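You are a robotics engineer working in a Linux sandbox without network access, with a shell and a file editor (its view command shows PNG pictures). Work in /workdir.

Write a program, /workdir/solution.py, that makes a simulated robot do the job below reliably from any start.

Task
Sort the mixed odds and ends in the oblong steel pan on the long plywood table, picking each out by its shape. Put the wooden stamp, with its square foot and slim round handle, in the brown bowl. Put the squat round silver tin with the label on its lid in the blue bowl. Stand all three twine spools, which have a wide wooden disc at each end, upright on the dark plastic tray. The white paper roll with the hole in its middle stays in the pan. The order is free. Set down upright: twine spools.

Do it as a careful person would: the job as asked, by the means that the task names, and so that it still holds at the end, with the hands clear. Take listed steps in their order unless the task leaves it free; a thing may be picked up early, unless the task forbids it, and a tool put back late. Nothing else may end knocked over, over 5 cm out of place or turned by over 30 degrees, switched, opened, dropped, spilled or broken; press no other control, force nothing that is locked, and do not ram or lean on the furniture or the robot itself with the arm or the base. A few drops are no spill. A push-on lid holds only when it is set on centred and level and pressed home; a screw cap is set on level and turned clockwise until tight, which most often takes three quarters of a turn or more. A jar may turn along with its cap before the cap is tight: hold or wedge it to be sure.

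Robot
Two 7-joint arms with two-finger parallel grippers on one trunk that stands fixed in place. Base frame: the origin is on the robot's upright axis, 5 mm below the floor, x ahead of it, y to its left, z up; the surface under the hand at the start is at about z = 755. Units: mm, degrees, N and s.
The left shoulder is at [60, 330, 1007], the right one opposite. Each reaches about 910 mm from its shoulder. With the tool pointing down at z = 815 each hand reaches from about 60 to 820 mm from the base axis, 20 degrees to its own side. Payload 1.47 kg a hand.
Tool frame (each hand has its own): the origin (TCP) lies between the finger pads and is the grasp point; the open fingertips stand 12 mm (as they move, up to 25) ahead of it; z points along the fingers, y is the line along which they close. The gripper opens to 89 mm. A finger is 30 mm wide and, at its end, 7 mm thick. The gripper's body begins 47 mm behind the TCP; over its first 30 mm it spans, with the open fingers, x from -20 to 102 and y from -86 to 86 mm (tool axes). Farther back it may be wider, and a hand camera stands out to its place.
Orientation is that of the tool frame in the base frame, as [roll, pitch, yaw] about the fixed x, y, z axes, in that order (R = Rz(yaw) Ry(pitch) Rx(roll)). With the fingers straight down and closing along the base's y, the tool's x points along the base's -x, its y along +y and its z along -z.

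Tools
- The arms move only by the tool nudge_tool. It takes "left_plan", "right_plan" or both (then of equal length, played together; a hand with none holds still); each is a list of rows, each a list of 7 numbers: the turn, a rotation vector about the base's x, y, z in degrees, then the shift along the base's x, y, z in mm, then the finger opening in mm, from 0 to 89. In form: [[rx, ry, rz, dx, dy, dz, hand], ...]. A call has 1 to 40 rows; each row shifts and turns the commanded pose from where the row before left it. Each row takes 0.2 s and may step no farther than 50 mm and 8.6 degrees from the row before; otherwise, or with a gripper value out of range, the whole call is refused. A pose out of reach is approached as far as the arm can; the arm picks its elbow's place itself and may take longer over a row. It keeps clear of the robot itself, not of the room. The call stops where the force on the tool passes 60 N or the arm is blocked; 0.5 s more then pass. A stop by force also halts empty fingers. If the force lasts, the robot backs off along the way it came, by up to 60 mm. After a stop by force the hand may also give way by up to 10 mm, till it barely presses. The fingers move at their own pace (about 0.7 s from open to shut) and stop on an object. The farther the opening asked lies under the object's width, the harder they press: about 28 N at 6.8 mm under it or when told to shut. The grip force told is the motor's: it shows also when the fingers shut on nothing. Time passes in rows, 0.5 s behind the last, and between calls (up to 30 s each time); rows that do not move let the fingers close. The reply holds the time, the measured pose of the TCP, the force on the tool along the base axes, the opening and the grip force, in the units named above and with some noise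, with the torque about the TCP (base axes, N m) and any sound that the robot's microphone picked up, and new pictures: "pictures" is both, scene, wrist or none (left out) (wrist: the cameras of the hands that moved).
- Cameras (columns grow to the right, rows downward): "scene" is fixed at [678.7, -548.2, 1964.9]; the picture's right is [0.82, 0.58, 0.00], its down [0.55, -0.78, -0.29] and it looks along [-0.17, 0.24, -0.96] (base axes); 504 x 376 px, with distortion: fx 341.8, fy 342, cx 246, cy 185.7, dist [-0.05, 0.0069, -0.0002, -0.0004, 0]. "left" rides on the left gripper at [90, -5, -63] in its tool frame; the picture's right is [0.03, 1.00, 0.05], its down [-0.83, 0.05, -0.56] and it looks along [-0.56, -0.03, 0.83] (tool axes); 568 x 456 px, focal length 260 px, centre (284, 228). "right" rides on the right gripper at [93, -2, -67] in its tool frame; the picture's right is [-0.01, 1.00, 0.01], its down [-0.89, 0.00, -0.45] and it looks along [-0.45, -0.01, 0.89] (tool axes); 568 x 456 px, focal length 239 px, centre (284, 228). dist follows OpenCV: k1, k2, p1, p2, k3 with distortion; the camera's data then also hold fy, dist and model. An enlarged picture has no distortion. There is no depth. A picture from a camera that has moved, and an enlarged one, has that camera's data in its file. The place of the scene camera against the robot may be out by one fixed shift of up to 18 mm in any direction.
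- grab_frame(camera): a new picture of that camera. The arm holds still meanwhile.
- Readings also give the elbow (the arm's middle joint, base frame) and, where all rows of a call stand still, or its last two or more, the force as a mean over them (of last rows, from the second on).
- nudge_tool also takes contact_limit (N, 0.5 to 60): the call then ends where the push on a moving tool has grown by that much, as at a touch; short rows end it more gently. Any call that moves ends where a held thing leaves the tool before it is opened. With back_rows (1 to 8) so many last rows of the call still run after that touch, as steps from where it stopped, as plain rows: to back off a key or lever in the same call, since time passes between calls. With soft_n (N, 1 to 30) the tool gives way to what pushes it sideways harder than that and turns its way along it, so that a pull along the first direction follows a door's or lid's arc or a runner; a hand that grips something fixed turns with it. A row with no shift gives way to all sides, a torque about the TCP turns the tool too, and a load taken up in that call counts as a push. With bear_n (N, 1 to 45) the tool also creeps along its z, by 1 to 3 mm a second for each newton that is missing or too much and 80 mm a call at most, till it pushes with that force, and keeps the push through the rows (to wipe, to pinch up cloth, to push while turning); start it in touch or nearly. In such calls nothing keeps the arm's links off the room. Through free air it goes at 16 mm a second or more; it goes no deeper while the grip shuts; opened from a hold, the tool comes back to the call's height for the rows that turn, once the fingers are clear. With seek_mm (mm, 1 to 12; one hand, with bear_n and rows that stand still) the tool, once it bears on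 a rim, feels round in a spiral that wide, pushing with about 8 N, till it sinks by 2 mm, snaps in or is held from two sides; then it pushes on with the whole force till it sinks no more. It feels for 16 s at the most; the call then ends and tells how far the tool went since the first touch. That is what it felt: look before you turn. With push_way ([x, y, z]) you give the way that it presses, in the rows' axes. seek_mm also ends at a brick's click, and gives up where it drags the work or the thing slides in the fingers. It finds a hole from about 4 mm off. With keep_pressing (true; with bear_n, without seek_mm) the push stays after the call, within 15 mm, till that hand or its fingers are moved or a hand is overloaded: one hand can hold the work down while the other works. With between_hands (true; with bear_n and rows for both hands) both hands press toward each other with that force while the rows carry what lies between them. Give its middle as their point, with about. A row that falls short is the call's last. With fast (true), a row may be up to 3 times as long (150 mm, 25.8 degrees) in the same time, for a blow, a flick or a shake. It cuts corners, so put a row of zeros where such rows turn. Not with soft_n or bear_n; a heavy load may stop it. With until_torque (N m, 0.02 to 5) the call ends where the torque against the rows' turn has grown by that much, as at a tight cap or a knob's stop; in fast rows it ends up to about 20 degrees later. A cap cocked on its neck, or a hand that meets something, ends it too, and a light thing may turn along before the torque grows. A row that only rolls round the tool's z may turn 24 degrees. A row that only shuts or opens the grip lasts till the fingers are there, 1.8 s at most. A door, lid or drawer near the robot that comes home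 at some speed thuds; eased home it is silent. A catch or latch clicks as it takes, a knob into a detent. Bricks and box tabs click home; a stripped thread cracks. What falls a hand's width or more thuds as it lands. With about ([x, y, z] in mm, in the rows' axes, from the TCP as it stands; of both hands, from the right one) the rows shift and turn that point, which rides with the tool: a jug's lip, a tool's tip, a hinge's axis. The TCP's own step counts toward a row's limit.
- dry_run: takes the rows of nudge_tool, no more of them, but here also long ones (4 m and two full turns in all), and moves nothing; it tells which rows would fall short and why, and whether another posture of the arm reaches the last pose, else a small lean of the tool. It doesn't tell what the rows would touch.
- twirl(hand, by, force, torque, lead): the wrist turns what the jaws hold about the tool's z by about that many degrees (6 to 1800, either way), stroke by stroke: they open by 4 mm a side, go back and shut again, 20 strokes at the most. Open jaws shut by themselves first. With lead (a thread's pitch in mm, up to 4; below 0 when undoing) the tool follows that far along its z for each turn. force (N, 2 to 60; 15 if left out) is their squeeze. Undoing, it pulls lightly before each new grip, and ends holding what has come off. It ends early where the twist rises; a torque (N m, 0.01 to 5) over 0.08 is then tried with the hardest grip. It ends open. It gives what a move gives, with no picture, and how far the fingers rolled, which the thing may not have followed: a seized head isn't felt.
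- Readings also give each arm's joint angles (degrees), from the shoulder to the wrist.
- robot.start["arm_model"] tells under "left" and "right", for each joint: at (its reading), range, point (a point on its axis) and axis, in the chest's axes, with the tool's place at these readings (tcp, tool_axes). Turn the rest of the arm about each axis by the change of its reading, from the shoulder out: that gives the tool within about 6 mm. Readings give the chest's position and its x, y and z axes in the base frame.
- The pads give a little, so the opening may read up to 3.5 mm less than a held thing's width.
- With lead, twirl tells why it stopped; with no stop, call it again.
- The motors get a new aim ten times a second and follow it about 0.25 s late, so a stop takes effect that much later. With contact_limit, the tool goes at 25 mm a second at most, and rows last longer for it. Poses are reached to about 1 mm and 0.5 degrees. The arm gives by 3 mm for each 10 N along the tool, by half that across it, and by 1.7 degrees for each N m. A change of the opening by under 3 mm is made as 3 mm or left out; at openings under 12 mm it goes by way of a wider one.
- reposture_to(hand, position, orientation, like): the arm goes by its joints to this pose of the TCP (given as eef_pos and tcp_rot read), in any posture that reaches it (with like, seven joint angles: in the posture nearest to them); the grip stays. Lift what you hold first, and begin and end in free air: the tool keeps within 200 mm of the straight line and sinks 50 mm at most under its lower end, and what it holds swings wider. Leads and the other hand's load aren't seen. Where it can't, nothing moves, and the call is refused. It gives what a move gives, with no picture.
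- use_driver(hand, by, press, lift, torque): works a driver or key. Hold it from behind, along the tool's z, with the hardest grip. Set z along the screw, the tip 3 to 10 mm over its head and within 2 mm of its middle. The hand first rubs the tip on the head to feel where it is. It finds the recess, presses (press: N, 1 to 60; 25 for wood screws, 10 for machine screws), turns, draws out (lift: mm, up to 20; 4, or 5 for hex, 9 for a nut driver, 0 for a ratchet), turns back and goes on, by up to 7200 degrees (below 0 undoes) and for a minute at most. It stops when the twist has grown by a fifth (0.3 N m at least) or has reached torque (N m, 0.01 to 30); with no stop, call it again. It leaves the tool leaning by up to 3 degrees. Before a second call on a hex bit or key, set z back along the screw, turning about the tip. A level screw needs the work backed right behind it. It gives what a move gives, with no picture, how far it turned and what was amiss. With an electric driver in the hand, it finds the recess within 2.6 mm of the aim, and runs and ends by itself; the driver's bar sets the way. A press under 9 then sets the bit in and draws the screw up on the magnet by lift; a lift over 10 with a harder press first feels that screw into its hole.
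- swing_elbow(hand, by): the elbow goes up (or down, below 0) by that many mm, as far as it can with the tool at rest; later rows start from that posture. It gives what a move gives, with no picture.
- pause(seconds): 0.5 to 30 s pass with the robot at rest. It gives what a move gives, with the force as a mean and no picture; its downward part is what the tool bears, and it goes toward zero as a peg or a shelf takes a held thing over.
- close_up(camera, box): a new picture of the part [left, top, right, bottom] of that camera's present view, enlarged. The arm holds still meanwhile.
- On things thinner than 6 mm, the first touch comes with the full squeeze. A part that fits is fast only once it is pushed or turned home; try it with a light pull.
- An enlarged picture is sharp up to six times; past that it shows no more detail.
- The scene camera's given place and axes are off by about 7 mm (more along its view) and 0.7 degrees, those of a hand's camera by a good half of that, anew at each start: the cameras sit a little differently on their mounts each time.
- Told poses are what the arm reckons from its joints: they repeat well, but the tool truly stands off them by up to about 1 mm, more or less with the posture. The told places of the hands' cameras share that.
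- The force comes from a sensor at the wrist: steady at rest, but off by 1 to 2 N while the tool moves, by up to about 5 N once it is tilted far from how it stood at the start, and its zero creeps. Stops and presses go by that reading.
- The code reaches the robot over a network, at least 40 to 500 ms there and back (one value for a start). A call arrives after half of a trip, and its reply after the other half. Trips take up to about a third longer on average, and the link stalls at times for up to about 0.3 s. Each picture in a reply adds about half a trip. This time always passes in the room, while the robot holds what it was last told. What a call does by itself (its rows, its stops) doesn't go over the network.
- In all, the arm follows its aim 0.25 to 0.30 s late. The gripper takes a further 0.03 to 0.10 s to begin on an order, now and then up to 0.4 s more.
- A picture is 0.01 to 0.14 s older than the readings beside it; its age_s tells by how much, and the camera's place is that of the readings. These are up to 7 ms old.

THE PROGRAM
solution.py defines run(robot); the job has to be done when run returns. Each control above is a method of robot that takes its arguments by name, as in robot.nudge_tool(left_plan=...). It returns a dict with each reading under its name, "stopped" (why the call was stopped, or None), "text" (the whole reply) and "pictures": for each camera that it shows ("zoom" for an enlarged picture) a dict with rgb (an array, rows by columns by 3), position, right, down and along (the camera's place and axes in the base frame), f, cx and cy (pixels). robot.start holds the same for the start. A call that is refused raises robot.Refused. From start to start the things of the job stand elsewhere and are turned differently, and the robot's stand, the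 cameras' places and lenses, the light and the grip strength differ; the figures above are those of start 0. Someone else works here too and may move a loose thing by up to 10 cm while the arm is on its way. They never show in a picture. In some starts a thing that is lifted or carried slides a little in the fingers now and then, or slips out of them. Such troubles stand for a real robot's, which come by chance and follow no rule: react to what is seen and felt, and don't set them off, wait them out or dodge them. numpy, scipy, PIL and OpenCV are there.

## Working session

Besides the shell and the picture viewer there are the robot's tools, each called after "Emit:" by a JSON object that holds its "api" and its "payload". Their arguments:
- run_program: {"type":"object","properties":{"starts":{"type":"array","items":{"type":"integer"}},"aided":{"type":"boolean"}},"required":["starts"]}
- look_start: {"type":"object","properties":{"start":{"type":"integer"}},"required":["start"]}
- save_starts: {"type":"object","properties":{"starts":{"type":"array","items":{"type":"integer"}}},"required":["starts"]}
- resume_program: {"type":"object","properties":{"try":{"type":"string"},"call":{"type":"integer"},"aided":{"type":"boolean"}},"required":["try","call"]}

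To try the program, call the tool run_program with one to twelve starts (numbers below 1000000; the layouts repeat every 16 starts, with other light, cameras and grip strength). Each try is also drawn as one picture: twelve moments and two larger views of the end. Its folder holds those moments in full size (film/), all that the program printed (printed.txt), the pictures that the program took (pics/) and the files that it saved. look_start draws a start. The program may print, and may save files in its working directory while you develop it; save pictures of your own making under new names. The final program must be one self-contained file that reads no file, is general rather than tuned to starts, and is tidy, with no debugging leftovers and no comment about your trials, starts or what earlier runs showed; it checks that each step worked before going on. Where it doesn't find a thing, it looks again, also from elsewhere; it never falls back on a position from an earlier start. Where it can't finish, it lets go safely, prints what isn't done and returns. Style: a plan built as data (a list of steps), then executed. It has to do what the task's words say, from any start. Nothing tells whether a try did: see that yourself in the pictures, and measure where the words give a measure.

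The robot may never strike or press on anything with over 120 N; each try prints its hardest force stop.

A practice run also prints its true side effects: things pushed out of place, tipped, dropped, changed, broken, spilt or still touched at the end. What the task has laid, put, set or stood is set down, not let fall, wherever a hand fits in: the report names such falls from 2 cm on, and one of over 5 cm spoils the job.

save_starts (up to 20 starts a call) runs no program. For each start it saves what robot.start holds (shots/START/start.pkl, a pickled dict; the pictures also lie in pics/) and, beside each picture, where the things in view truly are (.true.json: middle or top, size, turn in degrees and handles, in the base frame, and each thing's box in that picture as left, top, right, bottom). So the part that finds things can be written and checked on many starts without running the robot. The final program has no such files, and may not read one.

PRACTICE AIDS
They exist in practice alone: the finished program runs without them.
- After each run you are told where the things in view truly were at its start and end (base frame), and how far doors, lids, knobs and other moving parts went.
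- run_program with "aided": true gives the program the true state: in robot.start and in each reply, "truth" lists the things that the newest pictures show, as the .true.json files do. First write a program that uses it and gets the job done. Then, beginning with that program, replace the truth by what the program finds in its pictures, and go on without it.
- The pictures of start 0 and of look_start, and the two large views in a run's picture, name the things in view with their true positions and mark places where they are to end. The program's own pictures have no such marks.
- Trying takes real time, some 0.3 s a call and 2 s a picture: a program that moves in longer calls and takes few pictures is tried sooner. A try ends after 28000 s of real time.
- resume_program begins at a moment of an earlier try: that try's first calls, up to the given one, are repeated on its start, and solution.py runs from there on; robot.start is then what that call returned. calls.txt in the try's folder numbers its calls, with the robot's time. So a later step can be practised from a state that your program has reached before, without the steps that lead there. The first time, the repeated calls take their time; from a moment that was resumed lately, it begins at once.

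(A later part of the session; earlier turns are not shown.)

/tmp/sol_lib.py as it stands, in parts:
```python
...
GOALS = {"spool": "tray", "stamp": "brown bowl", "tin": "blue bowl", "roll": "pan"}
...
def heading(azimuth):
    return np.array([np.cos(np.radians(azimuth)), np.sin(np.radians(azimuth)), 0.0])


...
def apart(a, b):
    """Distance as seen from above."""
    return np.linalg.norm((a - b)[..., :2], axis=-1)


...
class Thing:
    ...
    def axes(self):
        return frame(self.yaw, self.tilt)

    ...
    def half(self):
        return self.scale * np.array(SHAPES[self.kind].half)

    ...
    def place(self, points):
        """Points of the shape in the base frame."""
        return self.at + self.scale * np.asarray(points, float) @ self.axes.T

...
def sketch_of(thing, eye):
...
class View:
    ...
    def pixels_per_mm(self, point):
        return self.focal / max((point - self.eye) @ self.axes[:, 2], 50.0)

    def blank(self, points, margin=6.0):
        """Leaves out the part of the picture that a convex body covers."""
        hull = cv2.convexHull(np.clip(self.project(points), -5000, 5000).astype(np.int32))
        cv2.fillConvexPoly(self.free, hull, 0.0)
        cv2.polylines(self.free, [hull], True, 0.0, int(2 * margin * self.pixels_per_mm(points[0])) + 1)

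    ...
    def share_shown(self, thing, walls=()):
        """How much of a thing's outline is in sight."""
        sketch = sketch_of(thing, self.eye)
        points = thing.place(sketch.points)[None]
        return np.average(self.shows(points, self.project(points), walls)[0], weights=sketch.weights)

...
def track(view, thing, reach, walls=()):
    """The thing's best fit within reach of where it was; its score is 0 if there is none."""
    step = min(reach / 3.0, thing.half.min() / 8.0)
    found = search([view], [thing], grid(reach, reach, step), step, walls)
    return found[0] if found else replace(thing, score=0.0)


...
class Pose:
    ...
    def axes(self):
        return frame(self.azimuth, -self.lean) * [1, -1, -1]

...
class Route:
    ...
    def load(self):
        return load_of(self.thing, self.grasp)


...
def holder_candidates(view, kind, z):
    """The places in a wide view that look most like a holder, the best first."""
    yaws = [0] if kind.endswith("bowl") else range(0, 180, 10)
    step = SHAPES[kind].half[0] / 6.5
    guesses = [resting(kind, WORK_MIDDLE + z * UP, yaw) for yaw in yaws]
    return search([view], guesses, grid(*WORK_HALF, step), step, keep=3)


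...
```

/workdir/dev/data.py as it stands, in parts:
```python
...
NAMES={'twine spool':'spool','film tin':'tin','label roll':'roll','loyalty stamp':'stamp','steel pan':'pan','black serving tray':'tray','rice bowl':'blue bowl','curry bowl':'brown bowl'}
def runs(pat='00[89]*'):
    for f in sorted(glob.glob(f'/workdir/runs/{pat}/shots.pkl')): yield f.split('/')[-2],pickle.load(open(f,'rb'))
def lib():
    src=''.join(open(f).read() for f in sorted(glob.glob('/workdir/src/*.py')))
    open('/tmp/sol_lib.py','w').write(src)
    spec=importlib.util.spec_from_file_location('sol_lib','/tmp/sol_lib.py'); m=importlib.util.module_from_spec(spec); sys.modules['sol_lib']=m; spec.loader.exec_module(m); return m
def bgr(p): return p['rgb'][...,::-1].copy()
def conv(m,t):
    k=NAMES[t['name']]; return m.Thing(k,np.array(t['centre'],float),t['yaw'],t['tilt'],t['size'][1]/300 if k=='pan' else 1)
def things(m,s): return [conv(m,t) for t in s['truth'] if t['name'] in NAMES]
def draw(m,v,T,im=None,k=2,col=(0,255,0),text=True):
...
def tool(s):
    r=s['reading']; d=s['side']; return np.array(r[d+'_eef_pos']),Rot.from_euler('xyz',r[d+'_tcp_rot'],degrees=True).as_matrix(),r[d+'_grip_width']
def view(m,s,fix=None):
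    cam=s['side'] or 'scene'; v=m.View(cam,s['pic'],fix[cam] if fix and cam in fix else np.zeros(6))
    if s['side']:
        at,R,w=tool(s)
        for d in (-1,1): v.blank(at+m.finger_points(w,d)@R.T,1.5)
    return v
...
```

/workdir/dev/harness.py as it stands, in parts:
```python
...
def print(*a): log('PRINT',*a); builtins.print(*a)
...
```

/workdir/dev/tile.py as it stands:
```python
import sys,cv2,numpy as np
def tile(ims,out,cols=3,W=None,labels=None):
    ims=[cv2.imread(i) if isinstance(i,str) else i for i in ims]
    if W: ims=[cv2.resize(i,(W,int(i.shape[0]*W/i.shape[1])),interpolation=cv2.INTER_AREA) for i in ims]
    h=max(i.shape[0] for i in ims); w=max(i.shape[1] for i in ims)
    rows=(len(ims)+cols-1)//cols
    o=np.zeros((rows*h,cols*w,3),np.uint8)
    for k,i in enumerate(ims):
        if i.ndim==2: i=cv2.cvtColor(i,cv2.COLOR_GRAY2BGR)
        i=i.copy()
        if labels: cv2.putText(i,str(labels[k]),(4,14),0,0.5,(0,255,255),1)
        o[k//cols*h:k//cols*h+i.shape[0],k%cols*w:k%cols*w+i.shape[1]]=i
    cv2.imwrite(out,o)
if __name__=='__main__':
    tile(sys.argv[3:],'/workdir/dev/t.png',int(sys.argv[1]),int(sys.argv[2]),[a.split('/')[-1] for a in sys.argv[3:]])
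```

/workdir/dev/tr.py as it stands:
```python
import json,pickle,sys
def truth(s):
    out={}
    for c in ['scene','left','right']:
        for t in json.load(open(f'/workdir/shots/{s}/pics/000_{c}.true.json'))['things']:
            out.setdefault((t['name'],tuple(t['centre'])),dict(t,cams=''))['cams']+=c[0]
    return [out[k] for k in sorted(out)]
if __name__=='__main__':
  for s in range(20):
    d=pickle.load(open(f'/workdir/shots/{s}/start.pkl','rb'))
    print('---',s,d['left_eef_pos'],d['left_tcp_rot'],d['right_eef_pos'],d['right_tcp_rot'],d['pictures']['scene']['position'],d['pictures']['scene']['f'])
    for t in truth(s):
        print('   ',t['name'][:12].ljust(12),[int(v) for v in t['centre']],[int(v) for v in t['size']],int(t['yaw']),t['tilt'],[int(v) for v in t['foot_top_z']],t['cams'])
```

```bash
cd /workdir; for s in 101 102 103 107 110 111; do echo "== $s"; grep -v "conf " runs/011_start$s/log.txt | cut -c1-230 | sed 's/    spot //; s/tray 0...//' | head -32 | tr '\n' ';' | cut -c1-1500; echo; done; grep SURVEY runs/011_start107/log.txt | tail -3; du -sh runs; df -h . | tail -1
```

```text
== 101
SURVEY  | pan 0.71 | blue  0.84 | brown 0.65 | spool 0.78 | roll 0.77 | spool 0.75 | spool 0.73 | stamp 0.65 | tin 0.59 [] cpu 8 pics 5;CAL z 753.5 {'scene': [-8.8, -2.4, 6.3, 0.4, -0.7, 0.5], 'left': [-0.2, -1.7, 0.7, -0.1, -0.2, 0.2], 'right': [-3.5, 0.8, 0.7, 0.4, 0.5, -0.2]} cpu 6;SURVEY  | pan 0.72 | blue  0.85 | brown 0.68 | spool 0.78 | roll 0.77 | spool 0.76 | spool 0.74 | stamp 0.66 | tin 0.62 [] cpu 15 pics 23; ROUTE tin left lean 8 8 tw 74 open 62 merit 7.3 blue bowl;    took w 49.6;True blue  0.85;True blue  0.85;False blue  0.85;True blue  0.85;True blue  0.85;    STOP carry tin stopped in row 10 (left hand): the force on the tool changed by as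 much as was asked; the commanded pose now lies on the [];False blue  0.85;True blue  0.85;True blue  0.85;    STOP carry tin stopped in row 9 (left hand): the force on the tool changed by as much as was asked; the commanded pose now lies on the  [];False blue  0.85;True blue  0.85;    STOP carry tin stopped in row 24 (left hand): the force on the tool changed by as much as was asked; the commanded pose now lies on the [];PRINT Starting afresh: the tin does not come to rest where it should;SURVEY  | pan 0.72 | blue  0.85 | brown 0.68 | spool 0.78 | roll 0.77 | spool 0.76 | spool 0.74 | stamp 0.66 | tin 0.60 [] cpu 14 pics 45; ROUTE tin left lean 0 0 tw -106 open 59 merit 4.9 blue bowl;    took w 49.6;True blue  0.85;True blue  0.85;True blue  0.85;    set dz 0.8 w 49.6; ROUTE spool left lean 0 0 tw -18 open 56 merit 7.2 tra

== 102
SURVEY  | pan 0.87 | blue  0.74 | brown 0.57 | roll 0.80 | spool 0.77 | spool 0.76 | spool 0.74 | stamp 0.63 | tin 0.62 [] cpu 9 pics 5;CAL z 742.3 {'scene': [7.2, -5.1, 10.1, -0.0, 0.6, 0.7], 'left': [0.6, -4.6, 10.1, 0.1, -0.1, 0.6], 'right': [2.1, 0.9, -6.3, -0.3, 0.4, -0.0]} cpu 7;SURVEY  | pan 0.86 | blue  0.74 | brown 0.56 | roll 0.81 | spool 0.78 | spool 0.77 | spool 0.74 | stamp 0.65 | tin 0.57 [] cpu 8 pics 19; ROUTE stamp left lean 16 16 tw -1 open 43 merit 9.2 brown bowl;    took w 25.6;True brown 0.56;True brown 0.56;False brown 0.56;True brown 0.56;True brown 0.56;    STOP carry stamp stopped in row 11 (left hand): the force on the tool changed by as much as was asked; the commanded pose now lies on the [];False brown 0.56;True brown 0.56;True brown 0.56;    STOP carry stamp stopped in row 10 (left hand): the force on the tool changed by as much as was asked; the commanded pose now lies on the [];False brown 0.56;True brown 0.56;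    STOP carry stamp stopped in row 25 (left hand): the force on the tool changed by as much as was asked; the commanded pose now lies on the [];PRINT Starting afresh: the stamp does not come to rest where it should;SURVEY  | pan 0.87 | blue  0.74 | brown 0.59 | roll 0.81 | spool 0.77 | spool 0.76 | spool 0.75 | stamp 0.65 | tin 0.63 [] cpu 12 pics 39; ROUTE stamp left lean 16 16 tw 17 open 43 merit 9.2 brown bowl;    took w 24.3;True brown 0.59;True brown 0.59;False brown 0.59;True brown 0.59;True brown 0.59;    STOP carry stamp stopped 

== 103
SURVEY  | pan 0.77 | blue  0.81 | brown 0.62 | spool 0.83 | spool 0.82 | roll 0.79 | spool 0.75 | stamp 0.71 | tin 0.66 [] cpu 9 pics 5;CAL z 753.4 {'scene': [0.1, 2.2, 5.7, -0.1, -0.1, 0.0], 'left': [-0.8, -2.7, -1.5, 0.8, 0.4, 0.1], 'right': [-0.6, 0.9, 1.5, -0.1, -0.1, -0.2]} cpu 6;SURVEY  | pan 0.77 | blue  0.82 | brown 0.62 | spool 0.83 | spool 0.80 | roll 0.80 | spool 0.77 | stamp 0.72 | tin 0.64 [] cpu 8 pics 19; ROUTE tin left lean 0 0 tw 82 open 57 merit 4.1 blue bowl;    took w 49.6;True blue  0.82;True blue  0.82;True blue  0.82;    set dz 2.7 w 48.7; ROUTE spool left lean 8 8 tw -77 open 56 merit 7.7 tray;PRINT Starting afresh: the spool is not where it was expected;SURVEY  | pan 0.81 | brown 0.62 | blue  0.47 | spool 0.83 | roll 0.82 | spool 0.81 | spool 0.81 | stamp 0.74 | tin 0.56 [] cpu 62 pics 91; ROUTE spool left lean 8 8 tw 75 open 62 merit 9.2 tray;    STOP take spool stopped in row 5 (left hand): the held thing left the tool; the commanded pose is now the measured one [];PRINT Starting afresh: the spool slipped out of the fingers;SURVEY  | pan 0.81 | brown 0.62 | spool 0.83 | roll 0.83 | spool 0.81 | spool 0.81 | stamp 0.73 | tin 0.56 ['blue bowl'] cpu 62 pics 158; ROUTE spool left lean 8 8 tw -75 open 62 merit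 9.2 tray;    took w 43.5;True ;True ;True ;    set dz 2.5 w 43.5; ROUTE spool left lean 24 24 tw 37 open 62 merit 8.3 tray;    took w 43.5;True ;True ;True ;    set dz 1.1 w 43.5; ROUTE spool right lean 24 24 tw 2 open 62 merit 8.8 tray;    took w 

== 107
SURVEY  | pan 0.77 | blue  0.87 | spool 0.85 | spool 0.83 | roll 0.81 | spool 0.78 | tin 0.75 | stamp 0.71 ['brown bowl'] cpu 52 pics 62;CAL z 746.4 {'scene': [6.6, -3.9, 8.7, 0.3, 0.4, -0.3], 'left': [0.2, -0.2, -1.8, 0.2, -0.1, 0.1], 'right': [2.1, 3.8, -0.8, -0.3, 0.6, -0.2]} cpu 6;SURVEY  | pan 0.78 | blue  0.88 | brown 0.69 | spool 0.83 | spool 0.82 | roll 0.79 | spool 0.76 | stamp 0.72 | tin 0.67 [] cpu 31 pics 89; ROUTE tin right lean 16 16 tw 12 open 59 merit 5.7 blue bowl;    took w 48.4;True blue  0.88;True blue  0.88;True blue  0.88;    set dz 1.4 w 48.4; ROUTE spool left lean 0 0 tw 28 open 55 merit 8.6 tray;    took w 42.4;True ;True ;True ;    set dz 0.5 w 42.4; ROUTE spool left lean 0 0 tw 27 open 62 merit 10.0 tray;    took w 43.9;True ;True ;False ;True ;True ;    STOP carry spool stopped in row 11 (left hand): the force on the tool changed by as much as was asked; the commanded pose now lies on the [];False ;True ;True ;    STOP carry spool stopped in row 11 (left hand): the force on the tool changed by as much as was asked; the commanded pose now lies on the [];False ;True ;    STOP carry spool stopped in row 26 (left hand): the force on the tool changed by as much as was asked; the commanded pose now lies on the [];PRINT Starting afresh: the spool does not come to rest where it should;SURVEY  | pan 0.77 | blue  0.65 | brown 0.69 | spool 0.84 | spool 0.83 | tin 0.76 | spool 0.76 | stamp 0.70 | roll 0.66 [] cpu 29 pics 135;

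== 110
SURVEY  | pan 0.74 | blue  0.89 | brown 0.69 | spool 0.82 | spool 0.77 | roll 0.76 | spool 0.70 | stamp 0.68 | tin 0.68 [] cpu 9 pics 5;CAL z 746.9 {'scene': [-1.4, 2.8, -0.5, -0.0, 0.0, 0.1], 'left': [-3.4, -0.5, -1.0, 0.1, 0.1, -0.2], 'right': [-0.5, -0.7, -5.8, -0.1, -0.3, 0.3]} cpu 5;SURVEY  | pan 0.74 | blue  0.89 | brown 0.70 | spool 0.82 | spool 0.80 | roll 0.75 | tin 0.71 | spool 0.70 | stamp 0.69 [] cpu 8 pics 19; ROUTE tin left lean 8 8 tw 44 open 62 merit 8.4 blue bowl;    took w 50.0;True blue  0.89;True blue  0.89;True blue  0.89;    set dz 1.5 w 50.0; ROUTE spool left lean 8 8 tw 4 open 55 merit 8.3 tray;    took w 43.8;True ;True ;False ;True ;True ;    STOP carry spool stopped in row 10 (left hand): the force on the tool changed by as much as was asked; the commanded pose now lies on the [];False ;True ;True ;    STOP carry spool stopped in row 10 (left hand): the force on the tool changed by as much as was asked; the commanded pose now lies on the [];False ;True ;    STOP carry spool stopped in row 26 (left hand): the force on the tool changed by as much as was asked; the commanded pose now lies on the [];PRINT Starting afresh: the spool does not come to rest where it should;SURVEY  | pan 0.75 | blue  0.65 | brown 0.70 | spool 0.82 | spool 0.78 | roll 0.75 | spool 0.70 | stamp 0.69 | tin 0.60 [] cpu 9 pics 45; ROUTE spool left lean 8 8 tw 22 open 56 merit 8.0 tray;    took w 44.1;True ;True ;False ;True ;

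== 111
SURVEY  | pan 0.75 | blue  0.78 | brown 0.50 | spool 0.82 | spool 0.79 | roll 0.79 | spool 0.70 | stamp 0.68 | tin 0.65 [] cpu 9 pics 5;CAL z 755.1 {'scene': [0.9, -2.1, 10.9, 0.3, 0.0, -0.1], 'left': [-2.0, 0.6, 1.6, 0.0, -0.1, 0.0], 'right': [-0.2, 0.3, -5.8, -0.1, -0.5, 0.0]} cpu 6;SURVEY  | pan 0.76 | blue  0.78 | brown 0.50 | spool 0.81 | roll 0.79 | spool 0.78 | tin 0.70 | spool 0.70 | stamp 0.69 [] cpu 12 pics 21; ROUTE tin right lean 8 8 tw -0 open 67 merit 9.6 blue bowl;    took w 50.0;True blue  0.78;True blue  0.78;True blue  0.78;    set dz 1.0 w 50.0; ROUTE stamp left lean 0 0 tw 39 open 43 merit 9.5 brown bowl;    took w 25.3;False brown 0.50;False brown 0.50;False brown 0.50;    STOP carry stamp stopped in row 26 (left hand): the force on the tool changed by as much as was asked; the commanded pose now lies on the [];PRINT Starting afresh: the place for the stamp is not as it was;SURVEY  | pan 0.75 | brown 0.51 | blue  0.69 | spool 0.82 | roll 0.80 | spool 0.80 | spool 0.79 | stamp 0.76 | tin 0.65 [] cpu 45 pics 72; ROUTE stamp left lean 0 0 tw 57 open 37 merit 8.2 brown bowl;    took w 25.6;False brown 0.51;False brown 0.51;False brown 0.51;    STOP carry stamp stopped in row 24 (left hand): the force on the tool changed by as much as was asked; the commanded pose now lies on the [];PRINT Starting afresh: the place for the stamp is not as it was;SURVEY  | pan 0.74 | brown 0.52 | blue  0.69 | spool 0.82 | spool 0.82 | roll 0.79 | spool 0.77 | stamp 0.71 | tin 0

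SURVEY tray 0.87 | pan 0.78 | blue  0.65 | brown 0.70 | spool 0.84 | spool 0.83 | roll 0.80 | tin 0.77 | spool 0.75 | stamp 0.70 [] cpu 28 pics 405
SURVEY tray 0.87 | pan 0.77 | blue  0.65 | brown 0.69 | spool 0.84 | spool 0.84 | tin 0.76 | spool 0.75 | roll 0.72 | stamp 0.71 [] cpu 28 pics 438
SURVEY tray 0.87 | pan 0.77 | blue  0.65 | brown 0.70 | spool 0.83 | spool 0.83 | tin 0.76 | spool 0.75 | stamp 0.71 | roll 0.70 [] cpu 26 pics 471
3.7G	runs
/dev/vda        252G  5.2G   77G   7% /
```

```bash
cd /workdir/dev && cat > /tmp/v.py <<'E'
import sys; sys.path.insert(0,'/workdir/dev')
from data import *
ims=[];lab=[];i2=[];l2=[]
for n,S in runs('011*'):
    k=int(n[-3:])
    W=[(i,s) for i,s in enumerate(S) if s['tag']=='survey' and not s['side'] and s['pic']['f']<S[0]['pic']['f']*1.05]
    i2.append(bgr(W[-1][1]['pic']) if k!=107 else bgr(S[0]['pic'])); l2.append(n)
    if k in(101,102,103,107,110,111):
        kind={101:'tin',102:'stamp',103:'stamp',107:'spool',110:'spool',111:'stamp'}[k]
        C=[(i,s) for i,s in enumerate(S) if s['tag'] in('carry '+kind,'set_down '+kind)]
        C=C[3:6] if k==107 else C[:3]
        for i,s in C: ims.append(bgr(s['pic'])); lab.append(f'{k} {i} {s["tag"]}')
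tile(ims,'t.png',6,330,lab); tile(i2,'t2.png',4,490,l2)
E
python3 /tmp/v.py
```

```text
(no output)
```

View /workdir/dev/t.png

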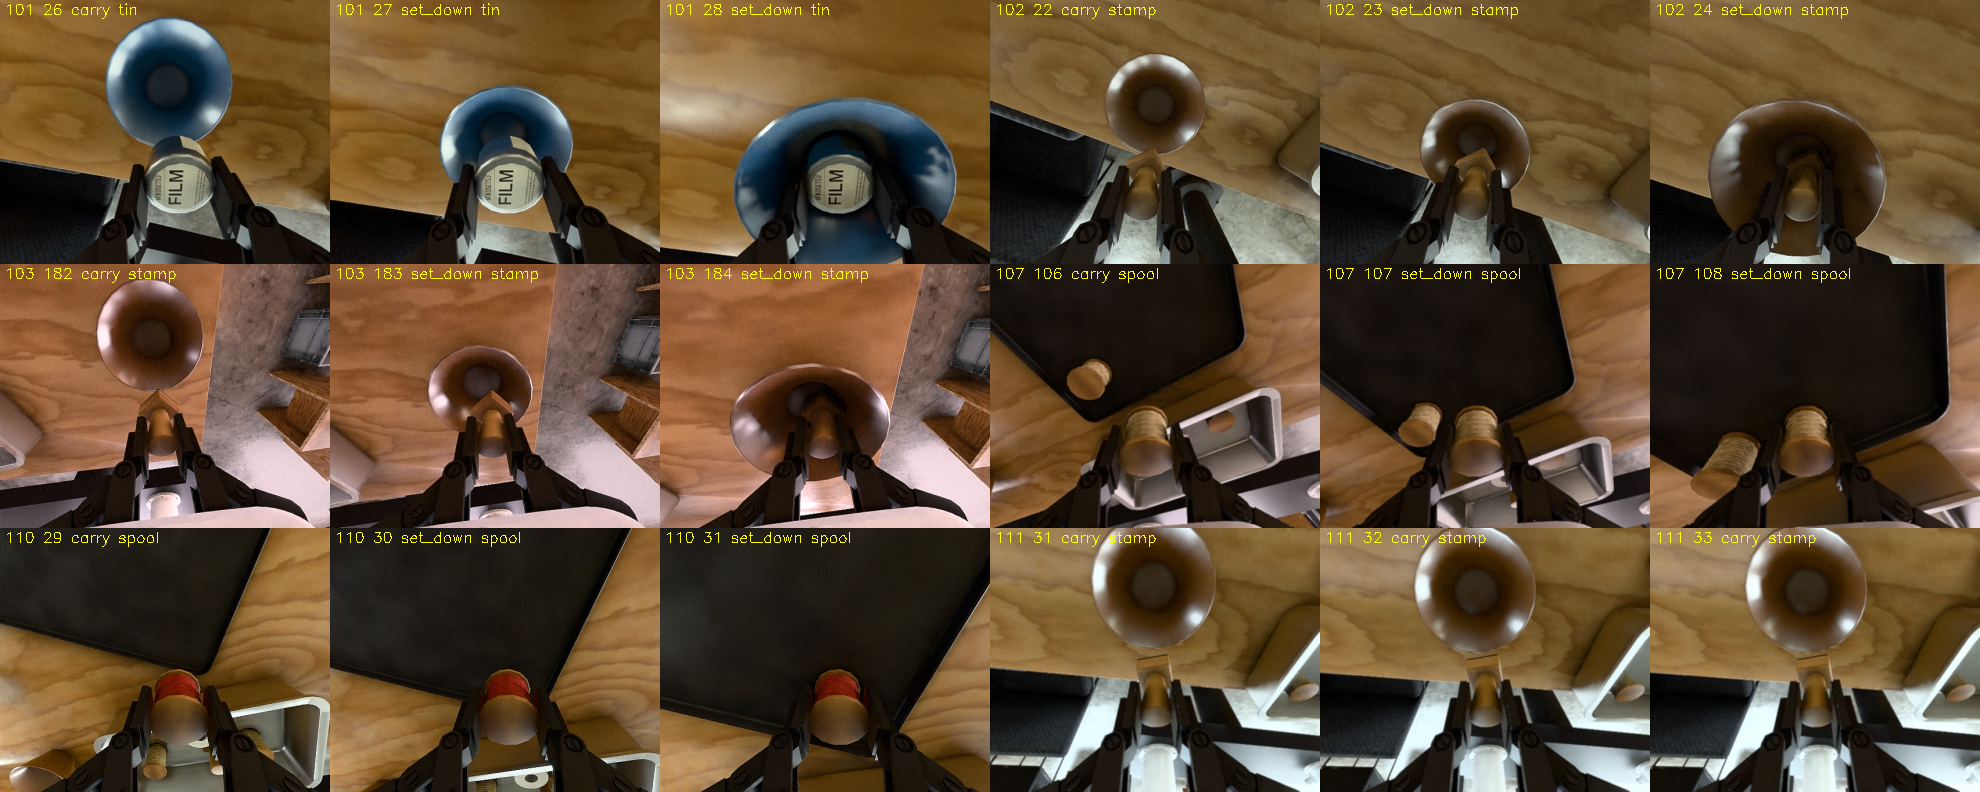

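View /workdir/dev/t2.png

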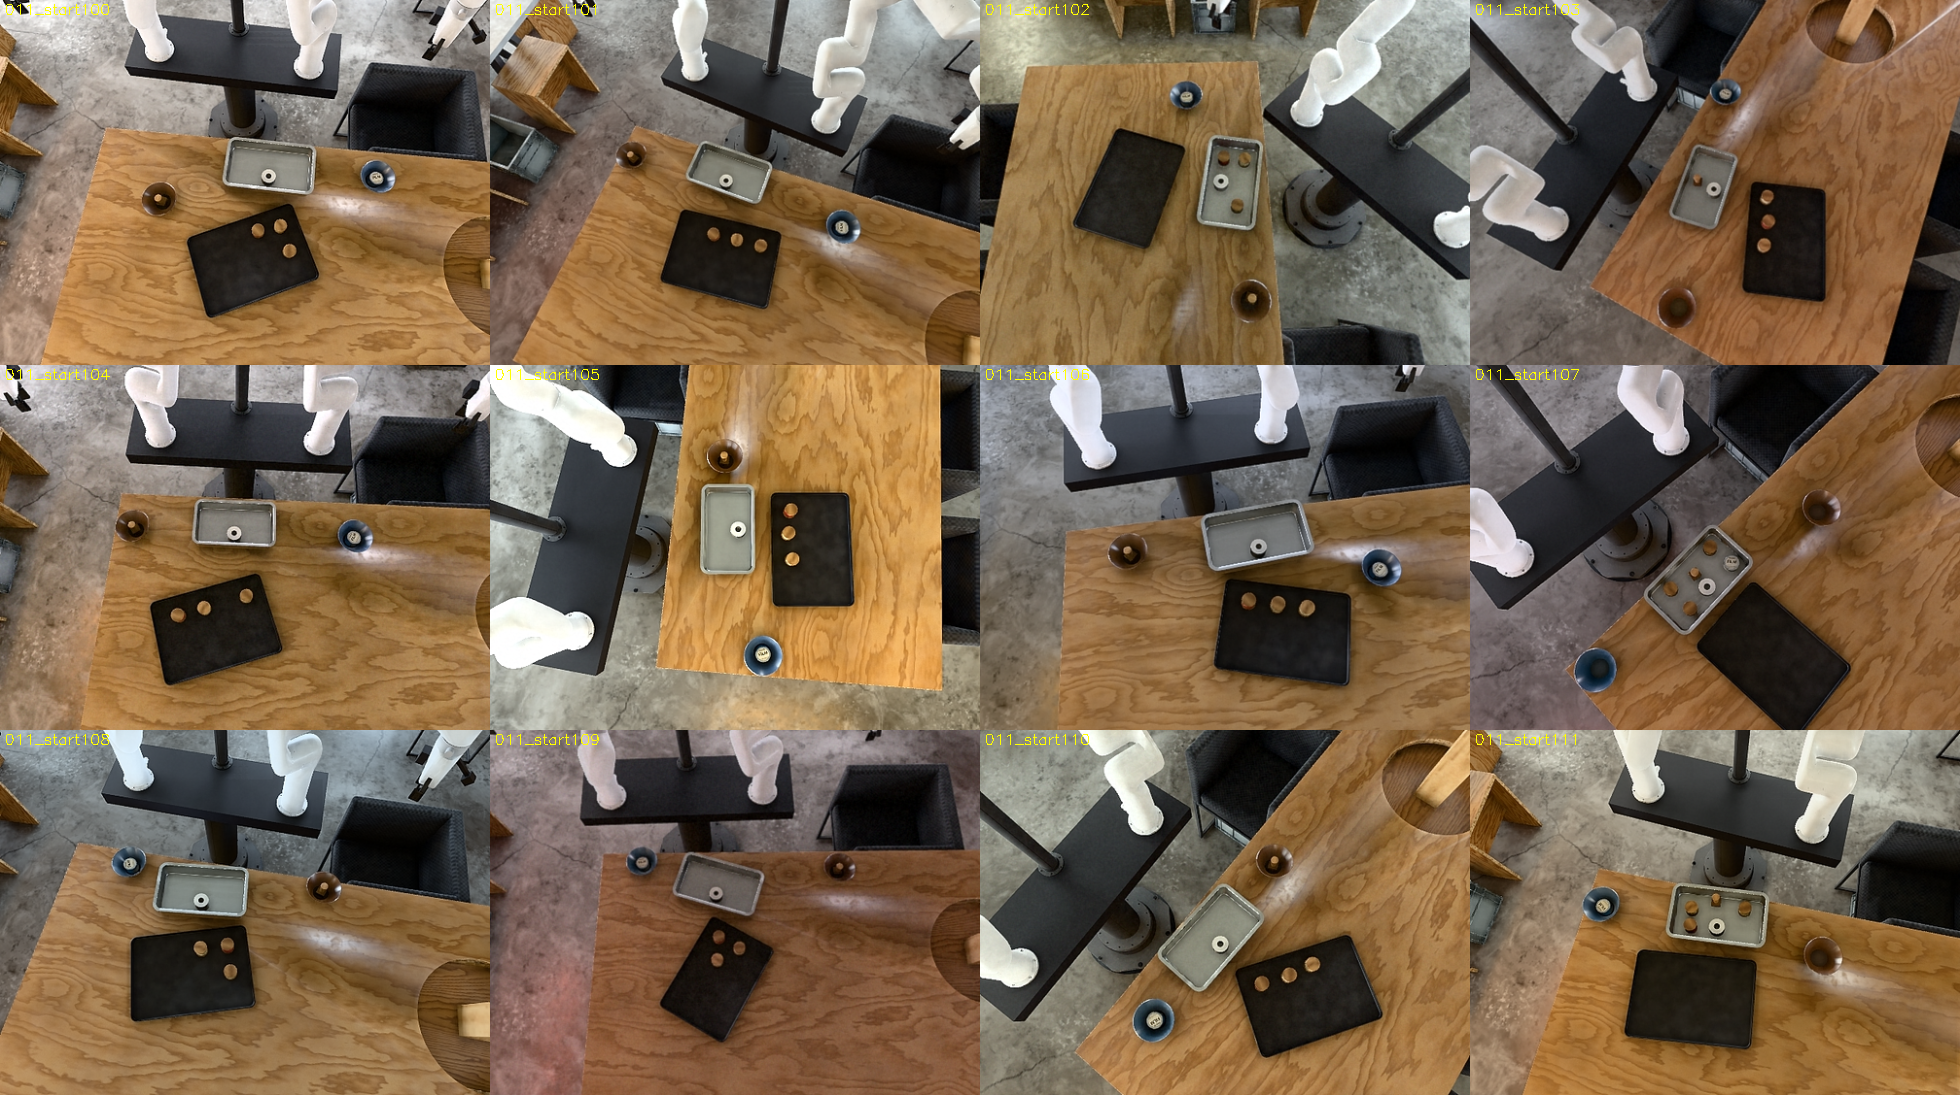

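```bash
cd /workdir/dev && cat > mkbench.py <<'E'
from data import *
from tr import truth
m=lib(); FIX=pickle.load(open('fix_self.pkl','rb')); B=[]
import collections,re
for n,S in runs('0*'):
    st=int(n.split('start')[1]); H={NAMES[t['name']]:t for t in truth(st%16) if NAMES[t['name']] in m.HOLDERS}; cnt=collections.Counter(); rounds=0; prev=''
    if n in FIX:
        z=[t for t in things(m,S[0]) if t.kind=='tray'][0].bottom; f0=S[0]['pic']['f']
        for s in S[2:]: s['fix']=FIX[n].get(s['side'] or 'scene'); s['z']=z
        S=S[2:]
    f0={}
    for s in S: f0[s['side']]=min(f0.get(s['side'],1e9),s['pic']['f'])
    last={s['side']:s['fix'] for s in S if np.any(s['fix'])}; z=S[-1]['z']
    for i,s in enumerate(S):
        wide=s['pic']['f']<f0[s['side']]*1.03; key=(s['tag'],s['side'],wide); cnt[key]+=1
        if cnt[key]>(4 if wide else 30) or s['side'] not in last: continue
        B.append(dict(s,run=n[4:],i=i,wide=wide,H=H,fix=last[s['side']],z=z))
print(len(B)); pickle.dump(B,open('bench.pkl','wb'))
E
python3 mkbench.py; cat >> data.py <<'E'
def bench(): return pickle.load(open('/workdir/dev/bench.pkl','rb'))
def bview(m,s): return view(m,s,{s['side'] or 'scene':s['fix']})
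def holders(m,s):
    H={k:conv(m,t) for k,t in s['H'].items()}
    for h in H.values(): h.at[2]+=s['z']-h.bottom
    return H
def pct(a): return np.percentile(a,[0,5,50,95,100]).round(2).tolist() if len(a) else None
E
cat > b_hold.py <<'E'
from data import *
import collections,time
from dataclasses import replace
m=lib(); R=collections.defaultdict(list); bad=[]; t0=time.time(); rng=np.random.default_rng(0)
for s in bench():
    ph=s['tag'].split()[0]; cam='hand' if s['side'] else 'scene'
    if ph in('survey','zoom'):
        v=bview(m,s); H=holders(m,s)
        if s['wide']:
            if len(sys.argv)>1: continue
            for k,h in H.items():
                if v.share_shown(h)<0.8: continue
                F=m.holder_candidates(v,k,s['z']); ok=[m.apart(f.at,h.at)<15 and (k.endswith('bowl') or abs((f.yaw-h.yaw+90)%180-90)<5) for f in F]
                R['rank',cam,k].append(ok.index(True) if any(ok) else 9)
        else:
            for k,h in H.items():
                ray=v.axes@[*(np.array(v.free.shape[::-1])/2-v.centre)/v.focal,1]; c=v.eye+ray*(h.at[2]-v.eye[2])/ray[2]; rad=v.free.shape[0]/2/v.pixels_per_mm(c)
                if ph=='survey' and abs(rad/(np.hypot(*h.half[:2])+25)-1)>0.2: continue
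                if m.apart(c,h.at)<30:
                    f=m.track(v,replace(h,at=h.at+[*rng.uniform(-6,6,2),0]),12); R['close',cam,k].append(f.score); R['err',cam,k].append(m.apart(f.at,h.at))
                    if f.score<0.5: bad.append((draw(m,v,[f],k=1),f"{s['run']} {s['i']}"))
                elif m.apart(c,h.at)>100:
                    f=m.track(v,replace(h,at=c),12); R['false',cam,k].append(f.score)
                    if f.score>0.42: bad.append((draw(m,v,[f],k=1,col=(0,0,255)),f"{s['run']} {s['i']}"))
    elif ph in('carry','set_down','low','set') and s['tag'].split()[1] in('tin','stamp'):
        v=bview(m,s); h=holders(m,s)[m.GOALS[s['tag'].split()[1]]]; at,Rt,w=tool(s)
        t=m.Thing(s['tag'].split()[1],at-[0,0,25]); v.blank(t.place(m.sketch_of(t,v.eye).points),2)
        lv='low' if at[2]<s['z']+75 else 'high'
        f=m.track(v,h,9); R['local',lv,h.kind].append(f.score); R['localerr',lv,h.kind].append(m.apart(f.at,h.at))
        if f.score<0.45: bad.append((draw(m,v,[f],k=1),f"{s['run']} {s['i']}"))
        R['localfalse',lv,h.kind].append(m.track(v,replace(h,at=h.at+rng.uniform(25,60)*m.heading(rng.uniform(0,360))),9).score)
        g=m.track(v,replace(h,at=h.at+[*rng.uniform(-70,70,2),0]),120); R['wideerr',lv,h.kind].append(m.apart(f.at,g.at))
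for k in sorted(R): print(*k,len(R[k]),dict(collections.Counter(R[k])) if k[0]=='rank' else pct(R[k]))
print(len(bad),time.time()-t0)
if bad: tile([b[0] for b in bad[::len(bad)//24+1]],'t.png',6,330,[b[1] for b in bad[::len(bad)//24+1]])
E
python3 b_hold.py
```

```text
1625
close hand blue bowl 5 [0.49, 0.53, 0.77, 0.87, 0.87]
close hand brown bowl 13 [0.58, 0.59, 0.68, 0.74, 0.75]
close hand pan 12 [0.56, 0.61, 0.75, 0.83, 0.89]
close hand tray 2 [0.87, 0.88, 0.88, 0.88, 0.88]
close scene blue bowl 66 [0.42, 0.43, 0.74, 0.91, 0.92]
close scene brown bowl 63 [0.58, 0.62, 0.68, 0.78, 0.81]
close scene pan 79 [0.71, 0.72, 0.79, 0.9, 0.91]
close scene tray 66 [0.8, 0.82, 0.89, 0.92, 0.92]
err hand blue bowl 5 [0.35, 0.54, 2.03, 3.06, 3.24]
err hand brown bowl 13 [0.28, 0.3, 0.96, 4.04, 4.1]
err hand pan 12 [0.05, 0.17, 1.09, 4.47, 4.52]
err hand tray 2 [0.68, 0.69, 0.81, 0.93, 0.95]
err scene blue bowl 66 [0.07, 0.16, 1.56, 5.68, 5.93]
err scene brown bowl 63 [0.18, 0.59, 1.92, 4.32, 5.31]
err scene pan 79 [0.12, 0.14, 0.63, 1.89, 2.1]
err scene tray 66 [0.49, 0.58, 1.27, 3.66, 4.3]
false hand blue bowl 45 [0.0, 0.0, 0.0, 0.09, 0.19]
false hand brown bowl 37 [0.0, 0.0, 0.0, 0.18, 0.22]
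false hand pan 52 [0.0, 0.0, 0.0, 0.0, 0.21]
false hand tray 20 [0.0, 0.0, 0.0, 0.0, 0.0]
false scene blue bowl 198 [0.0, 0.0, 0.0, 0.0, 0.0]
false scene brown bowl 177 [0.0, 0.0, 0.0, 0.15, 0.2]
false scene pan 30 [0.0, 0.0, 0.0, 0.06, 0.1]
false scene tray 42 [0.0, 0.0, 0.0, 0.0, 0.0]
local high blue bowl 42 [0.67, 0.71, 0.79, 0.86, 0.86]
local high brown bowl 63 [0.52, 0.55, 0.62, 0.68, 0.75]
local low blue bowl 35 [0.42, 0.5, 0.67, 0.85, 0.89]
local low brown bowl 28 [0.48, 0.56, 0.64, 0.69, 0.71]
localerr high blue bowl 42 [0.0, 0.26, 0.83, 2.21, 3.41]
localerr high brown bowl 63 [0.0, 0.37, 1.19, 4.41, 8.35]
localerr low blue bowl 35 [0.26, 0.48, 1.84, 2.91, 3.01]
localerr low brown bowl 28 [0.43, 0.62, 1.94, 5.49, 8.77]
localfalse high blue bowl 42 [0.0, 0.0, 0.0, 0.28, 0.54]
localfalse high brown bowl 63 [0.0, 0.0, 0.0, 0.49, 0.63]
localfalse low blue bowl 35 [0.0, 0.0, 0.0, 0.31, 0.37]
localfalse low brown bowl 28 [0.0, 0.0, 0.0, 0.28, 0.3]
rank hand blue bowl 3 {0: 3}
rank hand brown bowl 8 {0: 7, 9: 1}
rank hand pan 6 {0: 6}
rank hand tray 5 {0: 5}
rank scene blue bowl 59 {0: 57, 9: 2}
rank scene brown bowl 59 {0: 58, 1: 1}
rank scene pan 59 {0: 59}
rank scene tray 58 {0: 58}
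wideerr high blue bowl 42 [0.03, 0.05, 0.13, 0.89, 2.65]
wideerr high brown bowl 63 [0.02, 0.03, 0.15, 2.23, 9.52]
wideerr low blue bowl 35 [0.03, 0.04, 0.15, 11.22, 83.13]
wideerr low brown bowl 28 [0.03, 0.06, 0.13, 2.53, 3.63]
10 168.7070255279541
```

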